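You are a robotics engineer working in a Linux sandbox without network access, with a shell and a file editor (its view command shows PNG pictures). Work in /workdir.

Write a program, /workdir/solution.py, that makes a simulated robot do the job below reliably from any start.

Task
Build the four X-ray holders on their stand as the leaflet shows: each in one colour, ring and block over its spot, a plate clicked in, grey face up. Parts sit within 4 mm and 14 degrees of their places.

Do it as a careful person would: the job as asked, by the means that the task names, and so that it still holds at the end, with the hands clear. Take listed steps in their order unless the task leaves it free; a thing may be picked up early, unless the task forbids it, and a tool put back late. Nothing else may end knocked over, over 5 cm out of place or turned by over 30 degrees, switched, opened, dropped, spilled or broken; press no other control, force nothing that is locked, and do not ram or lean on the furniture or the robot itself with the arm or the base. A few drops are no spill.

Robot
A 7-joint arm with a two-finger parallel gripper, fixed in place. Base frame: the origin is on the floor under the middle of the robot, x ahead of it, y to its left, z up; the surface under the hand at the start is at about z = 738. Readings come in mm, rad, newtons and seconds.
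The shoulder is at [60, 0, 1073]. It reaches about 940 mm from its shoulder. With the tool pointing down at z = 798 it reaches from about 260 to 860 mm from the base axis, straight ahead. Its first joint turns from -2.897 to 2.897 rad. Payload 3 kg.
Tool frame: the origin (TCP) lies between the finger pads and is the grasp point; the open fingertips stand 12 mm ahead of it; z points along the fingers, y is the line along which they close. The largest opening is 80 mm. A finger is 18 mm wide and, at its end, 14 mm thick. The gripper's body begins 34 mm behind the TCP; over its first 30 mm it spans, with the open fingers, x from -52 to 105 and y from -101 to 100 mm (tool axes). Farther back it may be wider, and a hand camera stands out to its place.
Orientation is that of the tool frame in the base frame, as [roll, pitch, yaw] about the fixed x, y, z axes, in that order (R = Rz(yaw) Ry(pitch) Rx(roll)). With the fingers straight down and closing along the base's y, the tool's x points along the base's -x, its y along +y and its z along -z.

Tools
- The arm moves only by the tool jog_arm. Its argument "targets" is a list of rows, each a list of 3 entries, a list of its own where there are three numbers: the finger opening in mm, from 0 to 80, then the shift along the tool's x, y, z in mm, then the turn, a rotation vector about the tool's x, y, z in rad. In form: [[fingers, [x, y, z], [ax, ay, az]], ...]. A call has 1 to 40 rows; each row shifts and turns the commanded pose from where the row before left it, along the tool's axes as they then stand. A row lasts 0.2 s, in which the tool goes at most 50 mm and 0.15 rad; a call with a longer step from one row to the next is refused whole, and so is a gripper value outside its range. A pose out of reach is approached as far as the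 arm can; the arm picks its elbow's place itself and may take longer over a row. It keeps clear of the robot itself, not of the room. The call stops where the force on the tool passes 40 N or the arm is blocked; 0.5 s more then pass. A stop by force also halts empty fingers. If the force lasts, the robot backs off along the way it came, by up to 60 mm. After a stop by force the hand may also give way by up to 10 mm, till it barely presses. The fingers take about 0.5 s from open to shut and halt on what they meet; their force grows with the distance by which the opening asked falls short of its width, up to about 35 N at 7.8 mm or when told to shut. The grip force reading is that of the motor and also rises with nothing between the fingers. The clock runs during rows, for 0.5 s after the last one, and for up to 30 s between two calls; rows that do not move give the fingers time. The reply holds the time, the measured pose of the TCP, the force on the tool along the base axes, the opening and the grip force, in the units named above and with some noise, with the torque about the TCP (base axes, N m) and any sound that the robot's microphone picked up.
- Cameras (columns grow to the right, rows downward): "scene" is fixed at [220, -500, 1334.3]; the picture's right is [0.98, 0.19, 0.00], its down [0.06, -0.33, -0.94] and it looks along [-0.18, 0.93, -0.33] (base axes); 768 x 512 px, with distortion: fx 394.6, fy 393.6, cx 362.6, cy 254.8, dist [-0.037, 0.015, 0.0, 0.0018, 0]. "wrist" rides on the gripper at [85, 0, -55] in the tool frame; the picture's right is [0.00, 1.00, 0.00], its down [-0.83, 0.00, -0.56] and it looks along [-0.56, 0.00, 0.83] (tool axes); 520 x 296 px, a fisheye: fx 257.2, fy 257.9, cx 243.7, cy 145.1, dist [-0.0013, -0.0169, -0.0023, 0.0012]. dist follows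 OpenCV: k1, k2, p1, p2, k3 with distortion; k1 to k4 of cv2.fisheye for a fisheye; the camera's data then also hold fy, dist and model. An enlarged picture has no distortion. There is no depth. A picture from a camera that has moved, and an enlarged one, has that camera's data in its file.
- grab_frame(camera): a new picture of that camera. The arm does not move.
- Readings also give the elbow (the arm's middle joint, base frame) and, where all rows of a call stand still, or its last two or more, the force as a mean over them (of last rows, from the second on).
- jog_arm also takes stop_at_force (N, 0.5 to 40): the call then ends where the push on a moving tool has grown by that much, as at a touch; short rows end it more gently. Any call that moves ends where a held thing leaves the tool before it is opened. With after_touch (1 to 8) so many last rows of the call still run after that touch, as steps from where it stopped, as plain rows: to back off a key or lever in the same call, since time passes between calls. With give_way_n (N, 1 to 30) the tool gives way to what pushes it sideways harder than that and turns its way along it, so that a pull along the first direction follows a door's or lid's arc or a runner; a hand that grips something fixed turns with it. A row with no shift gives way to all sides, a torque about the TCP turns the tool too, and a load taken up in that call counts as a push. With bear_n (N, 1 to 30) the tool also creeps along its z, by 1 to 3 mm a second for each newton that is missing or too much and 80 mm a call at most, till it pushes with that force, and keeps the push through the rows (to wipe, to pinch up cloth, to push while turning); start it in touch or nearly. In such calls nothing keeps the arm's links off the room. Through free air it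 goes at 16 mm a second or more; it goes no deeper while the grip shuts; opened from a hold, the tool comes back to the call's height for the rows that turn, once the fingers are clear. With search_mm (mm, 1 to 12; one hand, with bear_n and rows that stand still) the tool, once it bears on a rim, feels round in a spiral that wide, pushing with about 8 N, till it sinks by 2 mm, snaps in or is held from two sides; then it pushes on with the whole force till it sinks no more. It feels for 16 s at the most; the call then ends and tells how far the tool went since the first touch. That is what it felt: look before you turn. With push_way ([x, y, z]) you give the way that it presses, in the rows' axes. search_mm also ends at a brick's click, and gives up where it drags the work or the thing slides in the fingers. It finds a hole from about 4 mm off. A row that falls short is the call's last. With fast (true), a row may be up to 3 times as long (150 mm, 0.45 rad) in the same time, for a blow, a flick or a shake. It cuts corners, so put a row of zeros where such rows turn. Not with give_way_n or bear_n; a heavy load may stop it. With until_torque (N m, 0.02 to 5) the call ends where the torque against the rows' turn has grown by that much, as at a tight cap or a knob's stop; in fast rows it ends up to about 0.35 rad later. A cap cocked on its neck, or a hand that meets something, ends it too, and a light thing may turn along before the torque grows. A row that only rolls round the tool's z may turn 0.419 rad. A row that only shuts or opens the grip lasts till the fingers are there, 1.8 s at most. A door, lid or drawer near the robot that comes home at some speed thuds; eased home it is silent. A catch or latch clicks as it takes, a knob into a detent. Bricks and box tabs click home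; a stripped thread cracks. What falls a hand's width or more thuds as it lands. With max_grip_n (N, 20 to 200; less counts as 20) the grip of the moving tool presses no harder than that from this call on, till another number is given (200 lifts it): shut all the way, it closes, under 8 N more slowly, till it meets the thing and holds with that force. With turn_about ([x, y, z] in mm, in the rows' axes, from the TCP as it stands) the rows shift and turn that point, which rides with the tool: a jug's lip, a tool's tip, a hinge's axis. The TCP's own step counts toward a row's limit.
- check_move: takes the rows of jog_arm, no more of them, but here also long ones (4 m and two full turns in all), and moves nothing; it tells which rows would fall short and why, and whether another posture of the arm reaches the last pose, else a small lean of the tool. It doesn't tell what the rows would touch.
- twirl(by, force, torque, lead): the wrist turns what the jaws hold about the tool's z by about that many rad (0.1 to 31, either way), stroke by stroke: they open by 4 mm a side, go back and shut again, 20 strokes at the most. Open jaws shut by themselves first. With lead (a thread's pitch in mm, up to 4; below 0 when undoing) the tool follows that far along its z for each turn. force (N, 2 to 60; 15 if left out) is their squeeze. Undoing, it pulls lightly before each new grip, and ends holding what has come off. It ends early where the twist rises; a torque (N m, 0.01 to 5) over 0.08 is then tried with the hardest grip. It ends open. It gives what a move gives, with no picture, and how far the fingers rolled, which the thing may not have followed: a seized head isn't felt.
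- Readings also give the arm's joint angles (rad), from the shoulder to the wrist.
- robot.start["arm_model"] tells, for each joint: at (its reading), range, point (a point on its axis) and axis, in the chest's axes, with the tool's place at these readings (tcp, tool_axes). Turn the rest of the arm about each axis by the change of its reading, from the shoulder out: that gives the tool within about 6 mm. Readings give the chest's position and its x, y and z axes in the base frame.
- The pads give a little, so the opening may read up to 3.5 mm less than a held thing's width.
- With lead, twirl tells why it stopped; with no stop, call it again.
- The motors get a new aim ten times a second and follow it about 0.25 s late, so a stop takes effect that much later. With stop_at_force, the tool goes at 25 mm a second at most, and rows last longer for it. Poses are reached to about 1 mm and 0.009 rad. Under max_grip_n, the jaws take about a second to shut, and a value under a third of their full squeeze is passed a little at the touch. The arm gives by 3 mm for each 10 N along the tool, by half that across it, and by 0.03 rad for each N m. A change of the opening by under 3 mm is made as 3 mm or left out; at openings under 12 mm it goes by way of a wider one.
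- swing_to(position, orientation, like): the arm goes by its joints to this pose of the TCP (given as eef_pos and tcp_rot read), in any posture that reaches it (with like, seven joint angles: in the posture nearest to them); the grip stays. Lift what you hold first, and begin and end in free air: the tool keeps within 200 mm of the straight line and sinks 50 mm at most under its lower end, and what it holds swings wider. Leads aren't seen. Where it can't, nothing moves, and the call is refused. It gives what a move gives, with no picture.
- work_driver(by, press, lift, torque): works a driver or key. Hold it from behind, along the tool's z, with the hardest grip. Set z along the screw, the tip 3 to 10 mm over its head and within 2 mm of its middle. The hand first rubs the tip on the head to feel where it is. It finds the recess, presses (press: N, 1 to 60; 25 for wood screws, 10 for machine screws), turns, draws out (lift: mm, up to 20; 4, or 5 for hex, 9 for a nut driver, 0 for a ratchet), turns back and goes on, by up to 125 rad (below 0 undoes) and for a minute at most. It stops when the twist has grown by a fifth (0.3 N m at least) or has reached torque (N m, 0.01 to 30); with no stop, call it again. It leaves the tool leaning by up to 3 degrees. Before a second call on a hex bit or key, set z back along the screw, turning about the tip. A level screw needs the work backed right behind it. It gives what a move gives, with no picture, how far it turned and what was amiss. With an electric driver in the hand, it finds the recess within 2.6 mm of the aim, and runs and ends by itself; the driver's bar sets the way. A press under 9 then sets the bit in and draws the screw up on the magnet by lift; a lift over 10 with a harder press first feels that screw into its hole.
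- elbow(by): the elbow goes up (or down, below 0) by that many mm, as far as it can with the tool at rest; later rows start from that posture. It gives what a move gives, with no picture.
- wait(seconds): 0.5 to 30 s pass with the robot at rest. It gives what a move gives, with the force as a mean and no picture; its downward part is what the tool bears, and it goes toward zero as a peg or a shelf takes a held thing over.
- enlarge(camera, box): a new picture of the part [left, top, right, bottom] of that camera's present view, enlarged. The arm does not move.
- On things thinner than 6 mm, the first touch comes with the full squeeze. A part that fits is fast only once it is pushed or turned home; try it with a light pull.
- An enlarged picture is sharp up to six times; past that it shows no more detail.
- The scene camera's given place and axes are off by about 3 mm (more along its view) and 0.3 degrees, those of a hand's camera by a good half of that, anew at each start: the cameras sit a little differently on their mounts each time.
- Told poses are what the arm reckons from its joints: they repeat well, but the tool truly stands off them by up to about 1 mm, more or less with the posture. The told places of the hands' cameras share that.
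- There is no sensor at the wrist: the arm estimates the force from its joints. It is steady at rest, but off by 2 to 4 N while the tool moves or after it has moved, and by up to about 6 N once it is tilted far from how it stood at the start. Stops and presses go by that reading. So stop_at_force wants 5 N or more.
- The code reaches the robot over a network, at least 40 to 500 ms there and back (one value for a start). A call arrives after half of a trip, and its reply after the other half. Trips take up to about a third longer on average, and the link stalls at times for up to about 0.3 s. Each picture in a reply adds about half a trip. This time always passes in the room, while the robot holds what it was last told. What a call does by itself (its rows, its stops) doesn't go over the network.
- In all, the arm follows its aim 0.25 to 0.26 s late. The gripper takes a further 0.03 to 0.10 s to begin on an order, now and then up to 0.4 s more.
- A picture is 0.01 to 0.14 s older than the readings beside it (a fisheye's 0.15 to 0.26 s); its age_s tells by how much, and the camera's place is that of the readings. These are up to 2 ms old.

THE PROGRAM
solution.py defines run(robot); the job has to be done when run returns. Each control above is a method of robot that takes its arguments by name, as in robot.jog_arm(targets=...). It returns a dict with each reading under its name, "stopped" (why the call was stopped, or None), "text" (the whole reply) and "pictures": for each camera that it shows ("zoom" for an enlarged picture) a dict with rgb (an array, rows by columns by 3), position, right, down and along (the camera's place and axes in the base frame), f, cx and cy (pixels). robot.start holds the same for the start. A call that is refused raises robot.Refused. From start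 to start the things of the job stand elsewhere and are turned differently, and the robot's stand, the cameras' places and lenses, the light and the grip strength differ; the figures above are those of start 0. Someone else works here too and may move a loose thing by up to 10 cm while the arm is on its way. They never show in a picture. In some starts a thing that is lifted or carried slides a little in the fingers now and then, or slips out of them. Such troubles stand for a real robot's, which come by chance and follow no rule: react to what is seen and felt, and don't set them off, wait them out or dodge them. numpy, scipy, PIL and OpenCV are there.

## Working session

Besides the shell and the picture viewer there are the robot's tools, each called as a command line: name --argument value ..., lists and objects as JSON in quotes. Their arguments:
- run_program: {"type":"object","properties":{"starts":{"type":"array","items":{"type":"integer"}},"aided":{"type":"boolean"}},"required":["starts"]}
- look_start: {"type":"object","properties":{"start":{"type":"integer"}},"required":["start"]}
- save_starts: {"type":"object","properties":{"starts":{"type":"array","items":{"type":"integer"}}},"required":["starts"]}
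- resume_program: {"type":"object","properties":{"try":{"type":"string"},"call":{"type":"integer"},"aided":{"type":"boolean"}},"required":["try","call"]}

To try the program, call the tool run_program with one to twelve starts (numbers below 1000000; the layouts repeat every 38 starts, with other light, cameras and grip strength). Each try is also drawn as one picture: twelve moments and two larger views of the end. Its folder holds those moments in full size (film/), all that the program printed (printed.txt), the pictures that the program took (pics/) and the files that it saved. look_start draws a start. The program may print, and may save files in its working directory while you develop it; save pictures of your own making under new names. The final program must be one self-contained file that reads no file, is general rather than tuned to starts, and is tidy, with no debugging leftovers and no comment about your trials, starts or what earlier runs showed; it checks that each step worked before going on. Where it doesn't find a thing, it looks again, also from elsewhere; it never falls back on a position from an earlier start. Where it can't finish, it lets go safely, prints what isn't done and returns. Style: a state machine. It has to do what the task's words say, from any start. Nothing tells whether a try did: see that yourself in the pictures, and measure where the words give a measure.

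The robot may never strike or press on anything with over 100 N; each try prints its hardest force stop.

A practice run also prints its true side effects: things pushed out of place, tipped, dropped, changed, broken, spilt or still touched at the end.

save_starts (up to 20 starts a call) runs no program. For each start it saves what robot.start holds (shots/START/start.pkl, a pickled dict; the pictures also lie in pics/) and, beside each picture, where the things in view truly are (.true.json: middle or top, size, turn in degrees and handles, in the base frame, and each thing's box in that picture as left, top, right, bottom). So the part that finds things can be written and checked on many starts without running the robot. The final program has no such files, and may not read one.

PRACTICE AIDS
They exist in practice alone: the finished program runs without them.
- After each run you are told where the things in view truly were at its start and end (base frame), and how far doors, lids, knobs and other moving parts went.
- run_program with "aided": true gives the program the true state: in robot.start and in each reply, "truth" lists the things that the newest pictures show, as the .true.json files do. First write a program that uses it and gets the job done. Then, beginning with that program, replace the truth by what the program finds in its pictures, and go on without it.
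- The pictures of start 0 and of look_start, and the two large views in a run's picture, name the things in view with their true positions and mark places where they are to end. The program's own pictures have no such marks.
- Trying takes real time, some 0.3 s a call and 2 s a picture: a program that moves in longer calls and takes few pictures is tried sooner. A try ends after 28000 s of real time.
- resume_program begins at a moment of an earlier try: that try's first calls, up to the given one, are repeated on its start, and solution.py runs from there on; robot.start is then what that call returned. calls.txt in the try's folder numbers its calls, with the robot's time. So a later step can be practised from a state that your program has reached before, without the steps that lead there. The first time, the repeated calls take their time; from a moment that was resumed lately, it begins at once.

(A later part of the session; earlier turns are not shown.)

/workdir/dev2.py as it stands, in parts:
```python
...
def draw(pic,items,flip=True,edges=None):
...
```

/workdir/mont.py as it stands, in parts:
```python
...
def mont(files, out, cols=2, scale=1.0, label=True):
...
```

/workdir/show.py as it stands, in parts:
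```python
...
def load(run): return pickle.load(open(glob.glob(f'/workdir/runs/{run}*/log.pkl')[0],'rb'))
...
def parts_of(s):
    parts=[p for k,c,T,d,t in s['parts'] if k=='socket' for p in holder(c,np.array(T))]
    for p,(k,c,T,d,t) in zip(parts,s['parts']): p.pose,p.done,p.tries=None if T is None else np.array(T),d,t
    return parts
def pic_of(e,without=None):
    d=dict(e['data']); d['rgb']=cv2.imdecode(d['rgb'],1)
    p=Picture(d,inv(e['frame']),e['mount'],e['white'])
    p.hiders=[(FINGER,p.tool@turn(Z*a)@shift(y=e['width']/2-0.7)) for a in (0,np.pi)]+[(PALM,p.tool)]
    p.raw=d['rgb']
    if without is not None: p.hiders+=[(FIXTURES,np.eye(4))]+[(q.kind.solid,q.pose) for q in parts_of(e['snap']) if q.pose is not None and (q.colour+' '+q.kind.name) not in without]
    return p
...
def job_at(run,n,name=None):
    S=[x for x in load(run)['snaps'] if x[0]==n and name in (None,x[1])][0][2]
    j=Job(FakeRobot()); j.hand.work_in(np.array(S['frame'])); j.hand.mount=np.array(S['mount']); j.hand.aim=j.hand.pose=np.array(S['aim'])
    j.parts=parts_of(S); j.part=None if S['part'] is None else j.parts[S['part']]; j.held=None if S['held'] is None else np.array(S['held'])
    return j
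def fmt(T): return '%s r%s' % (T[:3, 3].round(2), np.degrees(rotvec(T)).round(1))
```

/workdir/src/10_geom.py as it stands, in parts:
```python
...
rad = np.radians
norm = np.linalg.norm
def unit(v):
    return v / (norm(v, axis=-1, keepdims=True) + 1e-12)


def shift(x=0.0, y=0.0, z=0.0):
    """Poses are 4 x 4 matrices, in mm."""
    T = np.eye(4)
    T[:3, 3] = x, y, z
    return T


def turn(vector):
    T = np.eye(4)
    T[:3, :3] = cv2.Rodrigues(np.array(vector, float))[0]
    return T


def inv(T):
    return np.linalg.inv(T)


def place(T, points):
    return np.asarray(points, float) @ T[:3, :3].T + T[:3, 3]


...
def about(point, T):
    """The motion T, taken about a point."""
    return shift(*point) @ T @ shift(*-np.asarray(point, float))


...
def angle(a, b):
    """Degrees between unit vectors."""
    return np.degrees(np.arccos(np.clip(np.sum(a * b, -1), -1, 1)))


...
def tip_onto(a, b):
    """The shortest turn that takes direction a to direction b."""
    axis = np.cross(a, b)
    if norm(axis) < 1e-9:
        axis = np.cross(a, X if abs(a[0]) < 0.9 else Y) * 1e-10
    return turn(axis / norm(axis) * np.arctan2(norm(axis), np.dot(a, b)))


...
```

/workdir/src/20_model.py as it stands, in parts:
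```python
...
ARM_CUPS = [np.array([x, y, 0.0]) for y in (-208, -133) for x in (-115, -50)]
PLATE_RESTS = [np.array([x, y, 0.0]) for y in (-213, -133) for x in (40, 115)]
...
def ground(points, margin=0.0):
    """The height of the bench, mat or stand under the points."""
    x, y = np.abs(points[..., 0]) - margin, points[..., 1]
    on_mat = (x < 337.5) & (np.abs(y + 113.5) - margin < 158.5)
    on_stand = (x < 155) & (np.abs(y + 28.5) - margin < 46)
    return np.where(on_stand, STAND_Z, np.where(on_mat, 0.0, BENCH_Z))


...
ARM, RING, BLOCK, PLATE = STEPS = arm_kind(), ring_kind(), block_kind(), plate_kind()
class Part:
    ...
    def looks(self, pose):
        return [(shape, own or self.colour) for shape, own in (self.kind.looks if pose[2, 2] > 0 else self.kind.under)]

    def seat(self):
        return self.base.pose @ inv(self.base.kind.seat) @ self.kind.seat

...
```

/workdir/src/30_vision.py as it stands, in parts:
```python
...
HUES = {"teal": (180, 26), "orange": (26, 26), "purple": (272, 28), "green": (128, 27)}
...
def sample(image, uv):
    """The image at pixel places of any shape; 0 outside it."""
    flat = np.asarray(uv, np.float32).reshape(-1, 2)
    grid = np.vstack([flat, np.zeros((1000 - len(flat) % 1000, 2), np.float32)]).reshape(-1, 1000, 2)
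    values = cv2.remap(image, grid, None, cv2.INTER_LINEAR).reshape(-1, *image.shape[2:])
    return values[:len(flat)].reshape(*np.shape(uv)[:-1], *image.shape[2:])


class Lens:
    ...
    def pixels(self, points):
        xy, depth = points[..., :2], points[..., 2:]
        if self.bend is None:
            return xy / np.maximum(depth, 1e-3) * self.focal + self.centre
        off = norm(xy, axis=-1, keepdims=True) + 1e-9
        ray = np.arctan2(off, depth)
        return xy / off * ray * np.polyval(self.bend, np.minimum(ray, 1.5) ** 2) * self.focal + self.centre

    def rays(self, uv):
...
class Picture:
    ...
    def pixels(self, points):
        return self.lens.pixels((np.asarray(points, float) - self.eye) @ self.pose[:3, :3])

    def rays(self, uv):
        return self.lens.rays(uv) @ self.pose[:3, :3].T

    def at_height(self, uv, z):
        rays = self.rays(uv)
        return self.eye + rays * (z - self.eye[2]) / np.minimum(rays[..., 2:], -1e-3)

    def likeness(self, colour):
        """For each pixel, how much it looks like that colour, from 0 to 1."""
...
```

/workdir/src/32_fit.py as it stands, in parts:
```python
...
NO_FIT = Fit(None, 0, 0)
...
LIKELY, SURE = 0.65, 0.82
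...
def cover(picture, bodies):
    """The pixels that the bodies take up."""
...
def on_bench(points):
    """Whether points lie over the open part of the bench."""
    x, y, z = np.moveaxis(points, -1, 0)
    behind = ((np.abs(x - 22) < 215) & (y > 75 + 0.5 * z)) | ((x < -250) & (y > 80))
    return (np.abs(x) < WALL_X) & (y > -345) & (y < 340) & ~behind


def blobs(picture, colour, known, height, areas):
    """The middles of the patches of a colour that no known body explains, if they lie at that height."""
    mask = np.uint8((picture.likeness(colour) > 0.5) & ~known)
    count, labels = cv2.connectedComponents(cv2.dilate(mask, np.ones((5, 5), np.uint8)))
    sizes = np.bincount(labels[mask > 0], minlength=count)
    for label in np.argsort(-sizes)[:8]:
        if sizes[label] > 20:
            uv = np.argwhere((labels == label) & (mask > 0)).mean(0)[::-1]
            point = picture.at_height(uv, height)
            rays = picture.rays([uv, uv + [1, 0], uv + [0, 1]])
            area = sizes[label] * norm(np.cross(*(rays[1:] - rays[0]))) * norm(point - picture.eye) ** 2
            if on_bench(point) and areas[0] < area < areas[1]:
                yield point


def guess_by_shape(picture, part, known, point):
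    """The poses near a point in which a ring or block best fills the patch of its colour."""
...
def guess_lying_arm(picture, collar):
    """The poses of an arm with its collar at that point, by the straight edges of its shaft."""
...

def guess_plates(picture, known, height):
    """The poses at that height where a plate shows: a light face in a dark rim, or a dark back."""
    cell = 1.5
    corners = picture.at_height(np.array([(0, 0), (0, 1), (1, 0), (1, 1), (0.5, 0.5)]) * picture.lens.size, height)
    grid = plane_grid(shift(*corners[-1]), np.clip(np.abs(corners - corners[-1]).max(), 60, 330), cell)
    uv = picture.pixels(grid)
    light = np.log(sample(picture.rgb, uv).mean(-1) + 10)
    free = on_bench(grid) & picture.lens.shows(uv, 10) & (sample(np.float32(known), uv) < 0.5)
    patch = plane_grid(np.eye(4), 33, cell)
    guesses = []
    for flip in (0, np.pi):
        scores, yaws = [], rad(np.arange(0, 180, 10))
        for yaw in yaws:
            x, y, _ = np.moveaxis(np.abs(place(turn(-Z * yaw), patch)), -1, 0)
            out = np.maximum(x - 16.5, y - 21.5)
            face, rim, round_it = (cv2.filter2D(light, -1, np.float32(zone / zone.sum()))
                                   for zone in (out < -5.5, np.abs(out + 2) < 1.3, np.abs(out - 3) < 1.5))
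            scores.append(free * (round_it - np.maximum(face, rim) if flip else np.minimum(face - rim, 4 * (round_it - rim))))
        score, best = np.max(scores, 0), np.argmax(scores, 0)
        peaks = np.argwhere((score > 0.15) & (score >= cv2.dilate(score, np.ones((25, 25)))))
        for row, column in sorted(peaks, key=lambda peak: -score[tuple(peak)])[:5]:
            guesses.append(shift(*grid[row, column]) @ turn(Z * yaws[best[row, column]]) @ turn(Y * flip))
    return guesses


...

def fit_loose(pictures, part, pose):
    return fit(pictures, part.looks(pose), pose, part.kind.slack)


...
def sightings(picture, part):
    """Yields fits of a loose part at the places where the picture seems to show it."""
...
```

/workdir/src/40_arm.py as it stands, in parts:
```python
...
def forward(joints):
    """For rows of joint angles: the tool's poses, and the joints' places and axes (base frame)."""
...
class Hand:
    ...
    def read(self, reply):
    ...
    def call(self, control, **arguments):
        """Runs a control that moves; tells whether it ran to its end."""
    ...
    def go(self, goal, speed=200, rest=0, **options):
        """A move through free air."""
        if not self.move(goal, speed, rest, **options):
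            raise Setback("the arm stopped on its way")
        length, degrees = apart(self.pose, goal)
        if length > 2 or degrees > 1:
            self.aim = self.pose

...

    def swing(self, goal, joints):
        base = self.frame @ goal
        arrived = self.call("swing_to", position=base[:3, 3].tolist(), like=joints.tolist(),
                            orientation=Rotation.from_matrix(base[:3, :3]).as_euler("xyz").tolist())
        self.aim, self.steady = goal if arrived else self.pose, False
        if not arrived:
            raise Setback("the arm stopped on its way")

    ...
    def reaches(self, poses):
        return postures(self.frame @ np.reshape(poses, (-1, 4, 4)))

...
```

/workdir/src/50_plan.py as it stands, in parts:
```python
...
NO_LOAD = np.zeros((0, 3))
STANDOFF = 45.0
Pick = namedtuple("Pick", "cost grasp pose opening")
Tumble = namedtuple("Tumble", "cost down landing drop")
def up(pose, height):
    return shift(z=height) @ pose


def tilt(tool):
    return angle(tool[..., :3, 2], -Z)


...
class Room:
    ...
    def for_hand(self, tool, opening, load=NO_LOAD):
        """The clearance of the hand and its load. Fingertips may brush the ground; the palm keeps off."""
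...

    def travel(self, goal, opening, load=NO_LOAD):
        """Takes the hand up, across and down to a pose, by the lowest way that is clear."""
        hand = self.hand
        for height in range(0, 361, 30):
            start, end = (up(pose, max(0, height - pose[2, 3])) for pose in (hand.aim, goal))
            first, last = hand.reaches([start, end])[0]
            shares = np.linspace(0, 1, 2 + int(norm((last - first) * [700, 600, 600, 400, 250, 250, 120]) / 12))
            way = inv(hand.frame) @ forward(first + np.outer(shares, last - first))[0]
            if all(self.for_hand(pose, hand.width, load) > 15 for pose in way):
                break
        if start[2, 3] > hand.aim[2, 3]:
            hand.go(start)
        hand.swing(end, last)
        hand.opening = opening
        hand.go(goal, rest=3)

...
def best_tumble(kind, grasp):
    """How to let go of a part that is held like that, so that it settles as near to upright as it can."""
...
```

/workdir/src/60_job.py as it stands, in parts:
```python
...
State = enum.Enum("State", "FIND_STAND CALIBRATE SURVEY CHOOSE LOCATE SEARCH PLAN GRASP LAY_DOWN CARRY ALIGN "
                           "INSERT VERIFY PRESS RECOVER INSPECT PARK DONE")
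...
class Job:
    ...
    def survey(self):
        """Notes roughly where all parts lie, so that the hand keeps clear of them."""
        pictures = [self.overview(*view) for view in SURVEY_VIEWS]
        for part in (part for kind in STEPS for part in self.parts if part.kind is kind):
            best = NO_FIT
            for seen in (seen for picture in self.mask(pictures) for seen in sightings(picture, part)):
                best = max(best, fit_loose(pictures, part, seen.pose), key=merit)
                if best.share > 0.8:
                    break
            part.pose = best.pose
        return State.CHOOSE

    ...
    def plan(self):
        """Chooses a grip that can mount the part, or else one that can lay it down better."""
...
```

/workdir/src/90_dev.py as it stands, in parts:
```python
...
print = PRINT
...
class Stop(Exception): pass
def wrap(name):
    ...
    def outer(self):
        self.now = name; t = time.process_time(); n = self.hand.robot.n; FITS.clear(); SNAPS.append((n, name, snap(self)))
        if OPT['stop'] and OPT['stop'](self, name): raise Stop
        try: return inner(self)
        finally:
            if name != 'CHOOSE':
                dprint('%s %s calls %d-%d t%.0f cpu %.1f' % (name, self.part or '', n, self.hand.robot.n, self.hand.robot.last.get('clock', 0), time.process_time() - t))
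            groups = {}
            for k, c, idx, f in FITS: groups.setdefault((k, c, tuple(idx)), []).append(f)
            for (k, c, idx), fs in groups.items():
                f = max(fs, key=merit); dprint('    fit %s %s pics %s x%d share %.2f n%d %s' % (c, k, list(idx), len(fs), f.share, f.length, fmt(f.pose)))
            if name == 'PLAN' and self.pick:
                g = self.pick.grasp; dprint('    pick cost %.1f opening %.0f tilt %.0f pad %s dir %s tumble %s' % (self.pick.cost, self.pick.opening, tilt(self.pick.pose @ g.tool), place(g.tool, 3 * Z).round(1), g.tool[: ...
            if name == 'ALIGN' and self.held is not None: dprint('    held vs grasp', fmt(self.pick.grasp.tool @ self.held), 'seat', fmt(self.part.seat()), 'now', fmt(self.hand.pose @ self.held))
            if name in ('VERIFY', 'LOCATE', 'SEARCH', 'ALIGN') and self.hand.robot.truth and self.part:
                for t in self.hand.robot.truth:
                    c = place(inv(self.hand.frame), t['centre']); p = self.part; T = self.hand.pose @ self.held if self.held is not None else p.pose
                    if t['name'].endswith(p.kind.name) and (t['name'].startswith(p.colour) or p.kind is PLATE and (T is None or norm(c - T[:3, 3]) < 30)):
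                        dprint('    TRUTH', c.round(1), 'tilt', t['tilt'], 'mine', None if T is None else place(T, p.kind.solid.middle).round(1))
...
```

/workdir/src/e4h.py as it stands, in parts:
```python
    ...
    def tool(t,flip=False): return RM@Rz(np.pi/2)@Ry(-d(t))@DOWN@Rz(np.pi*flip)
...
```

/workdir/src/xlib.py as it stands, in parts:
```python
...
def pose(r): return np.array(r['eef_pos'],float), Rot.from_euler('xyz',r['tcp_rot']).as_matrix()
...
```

```bash
cd /workdir && cp -r src src_v15 && python3 - <<'E'
import re
def sub(f,a,b):
    s=open(f).read(); assert s.count(a)==1,(f,a,s.count(a)); open(f,'w').write(s.replace(a,b))
sub('src/40_arm.py','''    def swing(self, goal, joints):
        base = self.frame @ goal
        arrived = self.call("swing_to", position=base[:3, 3].tolist(), like=joints.tolist(),
                            orientation=Rotation.from_matrix(base[:3, :3]).as_euler("xyz").tolist())
''','''    def swing(self, goal, joints, halvings=3):
        """Goes to a pose by turning all joints evenly; a way that is refused is tried in two halves."""
        base = self.frame @ goal
        try:
            arrived = self.call("swing_to", position=base[:3, 3].tolist(), like=joints.tolist(),
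                                orientation=Rotation.from_matrix(base[:3, :3]).as_euler("xyz").tolist())
        except Setback:
            if not halvings:
                raise
            halfway = (self.joints + joints) / 2
            self.swing(inv(self.frame) @ forward(halfway[None])[0][0], halfway, halvings - 1)
            return self.swing(goal, joints, halvings - 1)
''')
sub('src/50_plan.py','''    def travel(self, goal, opening, load=NO_LOAD):
        """Takes the hand up, across and down to a pose, by the lowest way that is clear."""
        hand = self.hand
        for height in range(0, 361, 30):
            start, end = (up(pose, max(0, height - pose[2, 3])) for pose in (hand.aim, goal))
            first, last = hand.reaches([start, end])[0]
            shares = np.linspace(0, 1, 2 + int(norm((last - first) * [700, 600, 600, 400, 250, 250, 120]) / 12))
            way = inv(hand.frame) @ forward(first + np.outer(shares, last - first))[0]
            if all(self.for_hand(pose, hand.width, load) > 15 for pose in way):
                break
        if start[2, 3] > hand.aim[2, 3]:
            hand.go(start)
        hand.swing(end, last)
''','''    def open_between(self, first, last, load):
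        """Whether the hand keeps clear while the joints turn evenly from one posture to another."""
        shares = np.linspace(0, 1, 2 + int(norm((last - first) * JOINT_LEVERS) / 12))
        way = inv(self.hand.frame) @ forward(first + np.outer(shares, last - first))[0]
        return all(self.for_hand(pose, self.hand.width, load) > 15 for pose in way)

    def travel(self, goal, opening, load=NO_LOAD):
        """Takes the hand up, across and down to a pose, by the lowest way that is clear."""
        hand = self.hand
        for height in range(0, TOP_HEIGHT + 1, 30):
            start, end = (up(pose, max(0, height - pose[2, 3])) for pose in (hand.aim, goal))
            first, last = hand.reaches([start, end])[0]
            if start[2, 3] > hand.aim[2, 3]:
                if height < TOP_HEIGHT and not self.open_between(first, last, load):
                    continue
                hand.go(start)
            if self.open_between(hand.joints, last, load):
                break
        hand.swing(end, last)
''')
sub('src/50_plan.py','STANDOFF = 45.0\n','STANDOFF, TOP_HEIGHT = 45.0, 390\nJOINT_LEVERS = (700, 600, 600, 400, 250, 250, 120)\n')
E
cat > ed.py <<'E'
def sub(f,a,b):
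    f='/workdir/src/'+[x for x in __import__('os').listdir('/workdir/src') if x.startswith(f)][0]
    s=open(f).read(); assert s.count(a)==1,(f,a[:60],s.count(a)); open(f,'w').write(s.replace(a,b))
def swap(f,start,end,new):
    """replace from start up to (not including) end"""
    f='/workdir/src/'+[x for x in __import__('os').listdir('/workdir/src') if x.startswith(f)][0]
    s=open(f).read(); assert s.count(start)==1,(start,s.count(start)); i=s.index(start); j=s.index(end,i+1) if end else len(s)
    open(f,'w').write(s[:i]+new+s[j:])
E
cat > chain.py <<'E'
from show import *
np.set_printoptions(precision=2,suppress=True,linewidth=200)
j=job_at('015_start3',180,'PLAN'); hand=j.hand
for p in j.parts:
    if not p.done: p.pose=None
for kind,rests in ((BLOCK,BLOCK.rests),(RING,RING.rests),(PLATE,[-Z,Z]),(ARM,[unit(np.array([0,1,.06])),unit(np.array([0,1,-.1]))])):
    part=[p for p in j.parts if p.kind is kind][1]; j.part=part
    for q in j.parts:
        if q.colour==part.colour and q.kind in STEPS:
            q.done=STEPS.index(q.kind)<STEPS.index(kind); q.pose=q.seat() if q.done else None
    for down in rests:
      for yaw in (0,90,180,270):
        T=turn(Z*rad(yaw))@tip_onto(down,-Z)@shift(*-kind.solid.middle); T=shift(-230,-200,-place(T,kind.solid.corners)[:,2].min())@T
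        part.pose=T; part.tries=1; t0=time.time()
        try: j.plan()
        except Setback as e: print(kind.name,down,yaw,e); continue
        g=j.pick.grasp; t=best_tumble(kind,g)
        print(kind.name,down,yaw,'FINAL' if g.final else 'rel %s land %s drop %.1f reltilt %.0f'%(t.down,t.landing,t.drop,angle(t.down,g.tool[:3,2])),'tilt %.0f'%tilt(j.pick.pose@g.tool),'pad',place(g.tool,5*Z).round(0),'dir',g.tool[:3,2],'w',g.width,'%.1fs'%(time.time()-t0))
    part.pose=None
E
./py chain.py
```

```text
block [-0.96  0.   -0.27] 0 rel [-0.44 -0.24 -0.86] land [-0.   -0.49 -0.87] drop 0.8 reltilt 35 tilt 14 pad [6. 0. 8.] dir [-0.87  0.   -0.5 ] w 12 1.1s
block [-0.96  0.   -0.27] 90 rel [-0.44 -0.24 -0.86] land [-0.   -0.49 -0.87] drop 0.8 reltilt 35 tilt 14 pad [6. 0. 8.] dir [-0.87  0.   -0.5 ] w 12 0.3s
block [-0.96  0.   -0.27] 180 rel [-0.44 -0.24 -0.86] land [-0.   -0.49 -0.87] drop 0.8 reltilt 35 tilt 14 pad [6. 0. 8.] dir [-0.87  0.   -0.5 ] w 12 0.4s
block [-0.96  0.   -0.27] 270 rel [-0.44 -0.24 -0.86] land [-0.   -0.49 -0.87] drop 0.8 reltilt 35 tilt 14 pad [6. 0. 8.] dir [-0.87  0.   -0.5 ] w 12 0.3s
block [-0.94  0.33 -0.  ] 0 rel [-0.44 -0.24 -0.86] land [-0.   -0.49 -0.87] drop 0.8 reltilt 35 tilt 35 pad [6. 0. 8.] dir [-0.87  0.   -0.5 ] w 12 0.3s
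block [-0.94  0.33 -0.  ] 90 rel [-0.44 -0.24 -0.86] land [-0.   -0.49 -0.87] drop 0.8 reltilt 35 tilt 35 pad [6. 0. 8.] dir [-0.87  0.   -0.5 ] w 12 0.3s
block [-0.94  0.33 -0.  ] 180 rel [-0.44 -0.24 -0.86] land [-0.   -0.49 -0.87] drop 1.5 reltilt 47 tilt 26 pad [6. 0. 7.] dir [-0.95  0.   -0.31] w 12 0.3s
block [-0.94  0.33 -0.  ] 270 rel [-0.44 -0.24 -0.86] land [-0.   -0.49 -0.87] drop 2.2 reltilt 58 tilt 20 pad [ 6.  0. 16.] dir [-0.99  0.   -0.1 ] w 12 0.3s
block [-0.   -0.49 -0.87] 0 FINAL tilt 29 pad [ 0.  1. 22.] dir [ 0.  0. -1.] w 22 0.2s
block [-0.   -0.49 -0.87] 90 FINAL tilt 29 pad [ 0.  1. 22.] dir [ 0.  0. -1.] w 22 0.2s
block [-0.   -0.49 -0.87] 180 FINAL tilt 35 pad [ 0.  1. 22.] dir [ 0.    0.1  -0.99] w 22 0.2s
block [-0.   -0.49 -0.87] 270 rel [-0.   -0.49 -0.87] land [-0.   -0.49 -0.87] drop 0.0 reltilt 1 tilt 1 pad [ 0.  2. 22.] dir [ 0.   -0.5  -0.87] w 22 0.4s
block [-0.    0.27  0.96] 0 rel [-0.06 -0.99  0.1 ] land [-0.   -0.49 -0.87] drop 0.0 reltilt 72 tilt 27 pad [ 0.  1. 20.] dir [ 0.   -0.21  0.98] w 22 0.5s
block [-0.    0.27  0.96] 90 rel [-0. -1. -0.] land [-0.   -0.49 -0.87] drop 0.0 reltilt 72 tilt 33 pad [ 0.  1. 20.] dir [ 0.   -0.31  0.95] w 22 0.5s
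block [-0.    0.27  0.96] 180 rel [ 0.1  -0.99  0.01] land [-0.   -0.49 -0.87] drop 0.1 reltilt 60 tilt 45 pad [ 0.  2. 20.] dir [ 0.   -0.5   0.87] w 22 0.5s
block [-0.    0.27  0.96] 270 rel [ 0.05 -1.   -0.06] land [-0.   -0.49 -0.87] drop 0.0 reltilt 58 tilt 51 pad [ 0.  2. 20.] dir [ 0.   -0.59  0.81] w 22 0.5s
block [0. 1. 0.] 0 rel [ 0.01 -0.08 -1.  ] land [-0.   -0.49 -0.87] drop 0.0 reltilt 41 tilt 54 pad [  0. -35.  30.] dir [ 0.    0.59 -0.81] w 30 0.3s
block [0. 1. 0.] 90 rel [ 0.05 -0.24 -0.97] land [-0.   -0.49 -0.87] drop 0.0 reltilt 38 tilt 66 pad [  0. -37.  33.] dir [ 0.    0.41 -0.91] w 30 0.3s
block [0. 1. 0.] 180 rel [-0. -0. -1.] land [-0.   -0.49 -0.87] drop 0.0 reltilt 60 tilt 30 pad [  0. -34.  31.] dir [ 0.    0.87 -0.5 ] w 30 0.3s
block [0. 1. 0.] 270 rel [ 0.01 -0.08 -1.  ] land [-0.   -0.49 -0.87] drop 0.0 reltilt 41 tilt 54 pad [  0. -35.  30.] dir [ 0.    0.59 -0.81] w 30 0.3s
block [0.94 0.33 0.  ] 0 rel [ 0.34 -0.19 -0.92] land [-0.   -0.49 -0.87] drop 1.7 reltilt 41 tilt 35 pad [-6.  0.  8.] dir [ 0.87  0.   -0.5 ] w 12 0.3s
block [0.94 0.33 0.  ] 90 rel [ 0.4  -0.27 -0.87] land [-0.   -0.49 -0.87] drop 4.5 reltilt 38 tilt 35 pad [-6.  0.  8.] dir [ 0.87  0.   -0.5 ] w 12 0.3s
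block [0.94 0.33 0.  ] 180 rel [ 0.4  -0.27 -0.87] land [-0.   -0.49 -0.87] drop 4.5 reltilt 38 tilt 35 pad [-6.  0.  8.] dir [ 0.87  0.   -0.5 ] w 12 0.3s
block [0.94 0.33 0.  ] 270 rel [ 0.34 -0.19 -0.92] land [-0.   -0.49 -0.87] drop 1.7 reltilt 41 tilt 35 pad [-6.  0.  8.] dir [ 0.87  0.   -0.5 ] w 12 0.3s
block [ 0.96  0.   -0.27] 0 rel [ 0.34 -0.19 -0.92] land [-0.   -0.49 -0.87] drop 1.7 reltilt 41 tilt 14 pad [-6.  0.  8.] dir [ 0.87  0.   -0.5 ] w 12 0.4s
block [ 0.96  0.   -0.27] 90 rel [ 0.34 -0.19 -0.92] land [-0.   -0.49 -0.87] drop 1.7 reltilt 41 tilt 14 pad [-6.  0.  8.] dir [ 0.87  0.   -0.5 ] w 12 0.3s
block [ 0.96  0.   -0.27] 180 rel [ 0.4  -0.27 -0.87] land [-0.   -0.49 -0.87] drop 4.5 reltilt 38 tilt 14 pad [-6.  0.  8.] dir [ 0.87  0.   -0.5 ] w 12 0.4s
block [ 0.96  0.   -0.27] 270 rel [ 0.34 -0.19 -0.92] land [-0.   -0.49 -0.87] drop 1.7 reltilt 41 tilt 14 pad [-6.  0.  8.] dir [ 0.87  0.   -0.5 ] w 12 0.3s
ring [-0.78  0.63 -0.  ] 0 rel [-0.05  0.04 -1.  ] land [-0. -0. -1.] drop 0.0 reltilt 32 tilt 55 pad [-16. -59.  11.] dir [-0.51  0.29 -0.81] w 6.5 1.1s
ring [-0.78  0.63 -0.  ] 90 rel [-0.05  0.04 -1.  ] land [-0. -0. -1.] drop 0.0 reltilt 32 tilt 55 pad [-16. -59.  11.] dir [-0.51  0.29 -0.81] w 6.5 0.3s
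ring [-0.78  0.63 -0.  ] 180 rel [-0. -0. -1.] land [-0. -0. -1.] drop 0.0 reltilt 48 tilt 46 pad [ 24. -21.  12.] dir [-0.37  0.64 -0.67] w 6.5 0.3s
ring [-0.78  0.63 -0.  ] 270 rel [-0.2   0.14 -0.97] land [-0. -0. -1.] drop 0.0 reltilt 34 tilt 43 pad [-15. -60.  12.] dir [-0.64  0.37 -0.67] w 6.5 0.3s
ring [ 0.   -0.19  0.98] 0 rel [ 0.11 -0.95 -0.3 ] land [-0. -0. -1.] drop 0.0 reltilt 72 tilt 25 pad [0. 5. 9.] dir [ 0.   -0.59  0.81] w 12 0.4s
ring [ 0.   -0.19  0.98] 90 rel [ 0.11 -0.95 -0.3 ] land [-0. -0. -1.] drop 0.0 reltilt 72 tilt 25 pad [0. 5. 9.] dir [ 0.   -0.59  0.81] w 12 0.5s
ring [ 0.   -0.19  0.98] 180 rel [-0.02 -0.94 -0.33] land [-0. -0. -1.] drop 0.0 reltilt 61 tilt 37 pad [0. 6. 6.] dir [ 0.   -0.74  0.67] w 12 0.5s
ring [ 0.   -0.19  0.98] 270 rel [ 0.08 -0.87 -0.49] land [-0. -0. -1.] drop 0.0 reltilt 60 tilt 49 pad [0. 5. 8.] dir [ 0.   -0.87  0.5 ] w 12 0.4s
ring [-0. -0. -1.] 0 FINAL tilt 6 pad [ 0.  1. 15.] dir [ 0.    0.1  -0.99] w 12 0.3s
ring [-0. -0. -1.] 90 FINAL tilt 6 pad [ 0.  1. 15.] dir [ 0.    0.1  -0.99] w 12 0.3s
ring [-0. -0. -1.] 180 FINAL tilt 6 pad [ 0.  1. 15.] dir [ 0.    0.1  -0.99] w 12 0.3s
ring [-0. -0. -1.] 270 FINAL tilt 6 pad [ 0.  1. 15.] dir [ 0.    0.1  -0.99] w 12 0.3s
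ring [0.78 0.63 0.  ] 0 rel [ 0.06  0.08 -1.  ] land [-0. -0. -1.] drop 0.0 reltilt 31 tilt 55 pad [ 16. -59.  11.] dir [ 0.51  0.29 -0.81] w 6.5 0.3s
ring [0.78 0.63 0.  ] 90 rel [ 0.06  0.08 -1.  ] land [-0. -0. -1.] drop 0.0 reltilt 31 tilt 55 pad [ 16. -59.  11.] dir [ 0.51  0.29 -0.81] w 6.5 0.3s
ring [0.78 0.63 0.  ] 180 rel [ 0.06  0.08 -1.  ] land [-0. -0. -1.] drop 0.0 reltilt 31 tilt 57 pad [-23. -20.  11.] dir [ 0.29  0.51 -0.81] w 6.5 0.3s
ring [0.78 0.63 0.  ] 270 rel [ 0.14  0.05 -0.99] land [-0. -0. -1.] drop 0.0 reltilt 52 tilt 31 pad [-15. -12.  12.] dir [ 0.75  0.43 -0.5 ] w 6.5 0.3s
plate [-0. -0. -1.] 0 FINAL tilt 0 pad [0. 0. 6.] dir [ 0.  0. -1.] w 33 0.5s
plate [-0. -0. -1.] 90 FINAL tilt 0 pad [0. 0. 6.] dir [ 0.  0. -1.] w 33 0.2s
plate [-0. -0. -1.] 180 FINAL tilt 0 pad [0. 0. 6.] dir [ 0.  0. -1.] w 33 0.2s
plate [-0. -0. -1.] 270 FINAL tilt 0 pad [0. 0. 6.] dir [ 0.  0. -1.] w 33 0.2s
plate [0. 0. 1.] 0 rel [-0.  0.  1.] land [-0.  0.  1.] drop 0.0 reltilt 0 tilt 0 pad [ 0. -0. -6.] dir [0. 0. 1.] w 33 1.0s
plate [0. 0. 1.] 90 rel [-0.  0.  1.] land [-0.  0.  1.] drop 0.0 reltilt 0 tilt 0 pad [ 0. -0. -6.] dir [0. 0. 1.] w 33 1.0s
plate [0. 0. 1.] 180 rel [-0.  0.  1.] land [-0.  0.  1.] drop 0.0 reltilt 0 tilt 0 pad [ 0.  0. -6.] dir [ 0. -0.  1.] w 33 1.0s
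plate [0. 0. 1.] 270 rel [-0.  0.  1.] land [-0.  0.  1.] drop 0.0 reltilt 0 tilt 0 pad [ 0.  0. -6.] dir [ 0. -0.  1.] w 33 1.0s
arm [0.   1.   0.06] 0 FINAL tilt 51 pad [ 0. -9. 67.] dir [ 0.    0.67 -0.74] w 4 1.2s
arm [0.   1.   0.06] 90 FINAL tilt 51 pad [  0.  -9. 108.] dir [ 0.    0.67 -0.74] w 4 0.6s
arm [0.   1.   0.06] 180 rel [-0.    1.    0.06] land [-0.    1.    0.06] drop 0.0 reltilt 2 tilt 3 pad [ 0. -1. 47.] dir [0.   0.99 0.1 ] w 13 1.4s
arm [0.   1.   0.06] 270 FINAL tilt 51 pad [ 0. -9. 67.] dir [ 0.    0.67 -0.74] w 4 0.6s
arm [ 0.   1.  -0.1] 0 FINAL tilt 36 pad [  0.  -1. 110.] dir [ 0.    0.74 -0.67] w 4 0.7s
arm [ 0.   1.  -0.1] 90 FINAL tilt 48 pad [  0.  -1. 110.] dir [ 0.    0.59 -0.81] w 4 0.7s
arm [ 0.   1.  -0.1] 180 rel [0. 1. 0.] land [-0.    1.    0.06] drop 0.0 reltilt 0 tilt 6 pad [  0.  -2. 109.] dir [ 0.  1. -0.] w 4 1.4s
arm [ 0.   1.  -0.1] 270 FINAL tilt 42 pad [ 0. -1. 81.] dir [ 0.    0.67 -0.74] w 4 0.7s
```

```bash
cd /workdir && python3 - <<'E'
from ed import *
swap('32','def guess_plates(','def fit_loose(','''def guess_plates(picture, known):
    """Yields the possible poses for each four-cornered patch that may be a plate's light face or dark back."""
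    light, patches = picture.rgb.mean(2), []
    for level, side in itertools.product(np.geomspace(10, 220, 36), (1, -1)):
        mask = np.uint8((side * (light - level) > 0) & ~known)
        for contour in cv2.findContours(mask, cv2.RETR_LIST, cv2.CHAIN_APPROX_NONE)[0]:
            if -1e5 < cv2.contourArea(contour, oriented=True) < -120:
                patches.append(square_patch(picture.rays(contour[:, 0])) + (side,))
    taken = []
    for misfit, facing, stretch, side in sorted(patches, key=lambda patch: patch[0] - 0.05 * patch[3]):
        if misfit > 0.12 or any(angle(facing[:3, 2], other) < 2.5 for other in taken):
            continue
        poses = []
        for axes, lean in itertools.product((stretch, stretch[:, ::-1] * [1, -1]), (1, -1)):
            axes = axes / ((11.9, 16.9) if side > 0 else (16.3, 21.3))
            _, (scale, least), (_, slant) = np.linalg.svd(axes)
            x, y = np.vstack([axes / scale, lean * np.sqrt(1 - (least / scale) ** 2) * slant]).T * [[1], [-side]]
            pose = shift(z=1 / scale)
            pose[:3, :3] = np.c_[x, y, np.cross(x, y)]
            pose = shift(*picture.eye) @ facing @ pose
            if on_bench(pose[:3, 3]) and -60 < pose[2, 3] < 190:
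                level = about(pose[:3, 3], tip_onto(pose[:3, 2], side * Z)) @ pose
                poses += [pose, grounded(picture, PLATE, pose), grounded(picture, PLATE, level)]
        if poses:
            taken.append(facing[:3, 2])
            yield poses


def square_patch(rays):
    """For the rays to a patch's outline: how unlike a slanted square it is, axes that face it, and its half sides."""
    facing = tip_onto(Z, unit(rays.mean(0)))
    flat = rays @ facing[:3, :2] / (rays @ facing[:3, 2:3])
    moments = cv2.moments(np.float32(1000 * flat))
    area, x, y, xx, xy, yy = (moments[name] for name in ("m00", "m10", "m01", "mu20", "mu11", "mu02"))
    middle, stretch = np.array([x, y]) / area / 1000, np.linalg.cholesky(np.array([[xx, xy], [xy, yy]]) * 3 / area) / 1000
    square = (flat - middle) @ inv(stretch).T
    askew = turn(Z * np.angle(-np.mean((square @ [1, 1j]) ** 4)) / 4)[:2, :2]
    misfit = np.abs(np.abs(square @ askew).max(1) - 1).mean() * 2
    return misfit, facing @ tip_onto(Z, unit(np.r_[middle, 1])), stretch @ askew


def grounded(picture, kind, pose):
    """The pose, slid along the line of sight till the part touches the ground."""
    sight = unit(place(pose, kind.solid.middle) - picture.eye)
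    for _ in range(2):
        points = place(pose, kind.solid.corners)
        pose = shift(*sight * (points[:, 2] - ground(points)).min() / max(-sight[2], 0.2)) @ pose
    return pose


def ranged(pictures, eye, part, pose):
    """The pose, slid along the line of sight from the eye to where the pictures show the part's colour."""
    shape, colour = part.looks(pose)[0]
    if colour not in HUES:
        return pose
    steps = np.outer(np.arange(-180, 31, 3), unit(place(pose, shape.middle) - eye))
    points = place(pose, shape.points[::3]) + steps[:, None]
    scores = sum(sample(picture.likeness(colour), picture.pixels(points)).mean(1) for picture in pictures)
    return shift(*steps[(scores - norm(steps, axis=1) / 1000).argmax()]) @ pose


def guesses(picture, part):
    """Yields lists of poses that the picture suggests for a loose part, the usual places first."""
    kind, known = part.kind, cover(picture, picture.hiders)
    if kind is ARM:
        yield [shift(*cup) for cup in ARM_CUPS]
        for point in blobs(picture, part.colour, known, (60, 330)):
            yield guess_lying_arm(picture, point)
    elif kind is PLATE:
        taken = [pose for shape, pose in picture.hiders if shape is kind.solid]
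        yield [shift(*rest + 10.4 * Z) for rest in PLATE_RESTS if all(norm(pose[:3, 3] - rest) > 25 for pose in taken)]
        yield from guess_plates(picture, cover(picture, [(kind.solid, pose) for pose in taken]))
    else:
        for point in blobs(picture, part.colour, known, (250, 6000)):
            yield [grounded(picture, kind, pose) for pose in guess_by_shape(picture, part, known, point)]


''')
sub('32','def blobs(picture, colour, known, height, areas):\n    """The middles of the patches of a colour that no known body explains, if they lie at that height."""','def blobs(picture, colour, known, areas):\n    """The middles of the patches of a colour that no known body explains, if they lie on the ground."""')
sub('32','point = picture.at_height(uv, height)','point = picture.at_height(uv, ground(picture.at_height(uv, 7)) + 7)')
open('src/32_fit.py','a').write('''

def finds(pictures, part):
    """Yields fits of a loose part to all the pictures, from the places where one of them seems to show it."""
    for picture in pictures:
        for seen in sightings(picture, part):
            yield fit_loose(pictures, part, ranged(pictures, picture.eye, part, seen.pose))


def best_of(fits, enough):
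    """The best of the fits, of which no more are made once one matches well enough."""
    best = NO_FIT
    for found in fits:
        best = max(best, found, key=merit)
        if best.share > enough:
            break
    return best
''')
swap('60','            best = NO_FIT\n            for seen in (seen','        return State.CHOOSE','''            part.pose = best_of(finds(self.mask(pictures), part), SURE).pose
''')
E
cat > evsurvey.py <<'E'
from show import *
import sys
np.set_printoptions(precision=1,suppress=True,linewidth=200)
for run in sys.argv[1:]:
    D=load(run); L=[e for e in D['log'] if e['state']=='SURVEY'][:3]
    j=job_at(run,[s for s in D['snaps'] if s[1]=='SURVEY'][0][0],'SURVEY')
    ref={}
    for n,name,s in D['snaps']:
        if name=='PLAN': k,c,T,d,t=s['parts'][s['part']]; ref.setdefault((k,c),np.array(T))
    pics=[pic_of(e) for e in L]
    for p in pics: p.hand=p.hiders
    t0=time.time(); out=[]
    for part in (p for k in STEPS for p in j.parts if p.kind is k):
        f=best_of(finds(j.mask(pics),part),SURE); part.pose=f.pose; R=ref.get((part.kind.name,part.colour))
        if part.kind in (RING,BLOCK) or f.share<.8: out.append('%s %s %.2f %s'%(part.colour[0],part.kind.name,f.share,'-' if R is None or f.pose is None else '%.1f'%norm(place(R,part.kind.coarse)-place(f.pose,part.kind.coarse),axis=1).max()))
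    print(run,'%.0fs'%(time.time()-t0),' | '.join(out))
E
./py evsurvey.py 013_start0 015_start1 015_start2 015_start3; ./py show.py 015_start1 6-8 2 0.8
```

```text
Traceback (most recent call last):
  File "/workdir/evsurvey.py", line 6, in <module>
    j=job_at(run,[s for s in D['snaps'] if s[1]=='SURVEY'][0][0],'SURVEY')
                 ~~~~~~~~~~~~~~~~~~~~~~~~~~~~~~~~~~~~~~~~~^^^
IndexError: list index out of range
```

View /workdir/tmp/a.png

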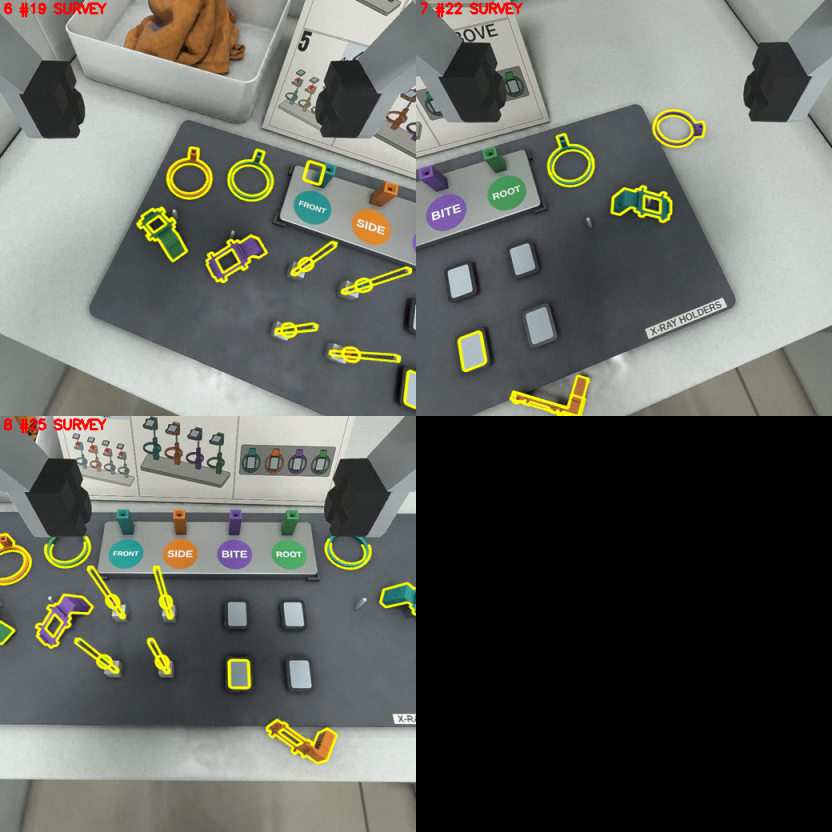

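```bash
cd /workdir && ./py evsurvey.py 009_start0 015_start1 015_start2 015_start3
```

```text
009_start0 20s t ring 0.85 - | o ring 0.67 - | p ring 0.77 - | g ring 0.83 - | t block 0.82 - | o block 0.97 - | p block 0.81 - | g block 0.79 -
015_start1 20s t ring 0.86 1.0 | o ring 0.72 0.6 | p ring 0.87 16.1 | g ring 0.91 0.4 | t block 0.87 4.9 | o block 0.90 1.3 | p block 0.84 1.5 | g block 0.94 2.4
015_start2 21s t ring 0.86 1.2 | o ring 0.71 1.7 | p ring 0.79 1.1 | g ring 0.92 1.1 | t block 0.00 - | o block 0.92 0.9 | p block 0.86 1.7 | g block 0.90 3.3
015_start3 26s t ring 0.84 0.9 | o ring 0.72 84.3 | p ring 0.91 9.1 | g ring 0.75 3.2 | t block 0.79 18.9 | o block 0.88 1.7 | p block 0.80 0.7 | g block 0.74 22.4
```

```bash
cd /workdir && cat > tmp/t.py <<'E'
from show import *
D=load('015_start2'); e=D['log'][7]; p=pic_of(e,[]); part=[q for q in parts_of(e['snap']) if q.kind is BLOCK and q.colour=='teal'][0]
known=cover(p,p.hiders)
print(list(blobs(p,'teal',known,(0,1e5))), list(blobs(p,'teal',known,(250,6000))))
for poses in guesses(p,part):
    for T in poses:
        f=fit_loose([p],part,T); print(fmt(T),f.share,f.length,fmt(f.pose))
ims=[]
for i in (7,126,127):
    p=pic_of(D['log'][i]); ims+=[draw(p,[]),cv2.cvtColor(np.uint8(p.likeness('teal')*255),cv2.COLOR_GRAY2BGR)[::-1,::-1].copy()]
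mont(ims[::2]+ims[1::2],'tmp/a.png',3,0.8)
E
./py tmp/t.py
```

```text
[array([207.62, -21.01,   7.  ]), array([ 371.43, -137.53,   -3.  ])] [array([207.62, -21.01,   7.  ]), array([ 371.43, -137.53,   -3.  ])]
[195.17 -56.64  12.28] r[-90.1  15.5  85. ] 0.16981132075471697 265 [195.4  -56.37  11.92] r[-89.5  14.5  85.7]
[219.44 -57.68  11.99] r[-93.4 -25.4 -95.4] 0.2556390977443609 266 [217.41 -58.27  11.21] r[-95.5 -20.7 -98.1]
[194.87 -53.59  10.34] r[-66.3  -3.   94.8] 0.15476190476190477 252 [195.23 -53.62  10.6 ] r[-68.3  -3.9  94.5]
[ 353.52 -164.87    0.54] r[ -93.2  -25.  -122.9] 0.6807692307692308 260 [ 354.9  -165.24    0.37] r[ -91.6  -27.7 -120.2]
[ 357.7  -166.18    4.08] r[ -56.1  -43.2 -150.6] 0.29385964912280704 228 [ 356.73 -166.61    2.96] r[ -54.   -41.6 -152.9]
[ 355.92 -162.51   -1.53] r[ -54.5   -0.1 -127.1] 0.3730769230769231 260 [ 355.45 -164.36   -1.09] r[ -57.6   -4.6 -124.3]
```

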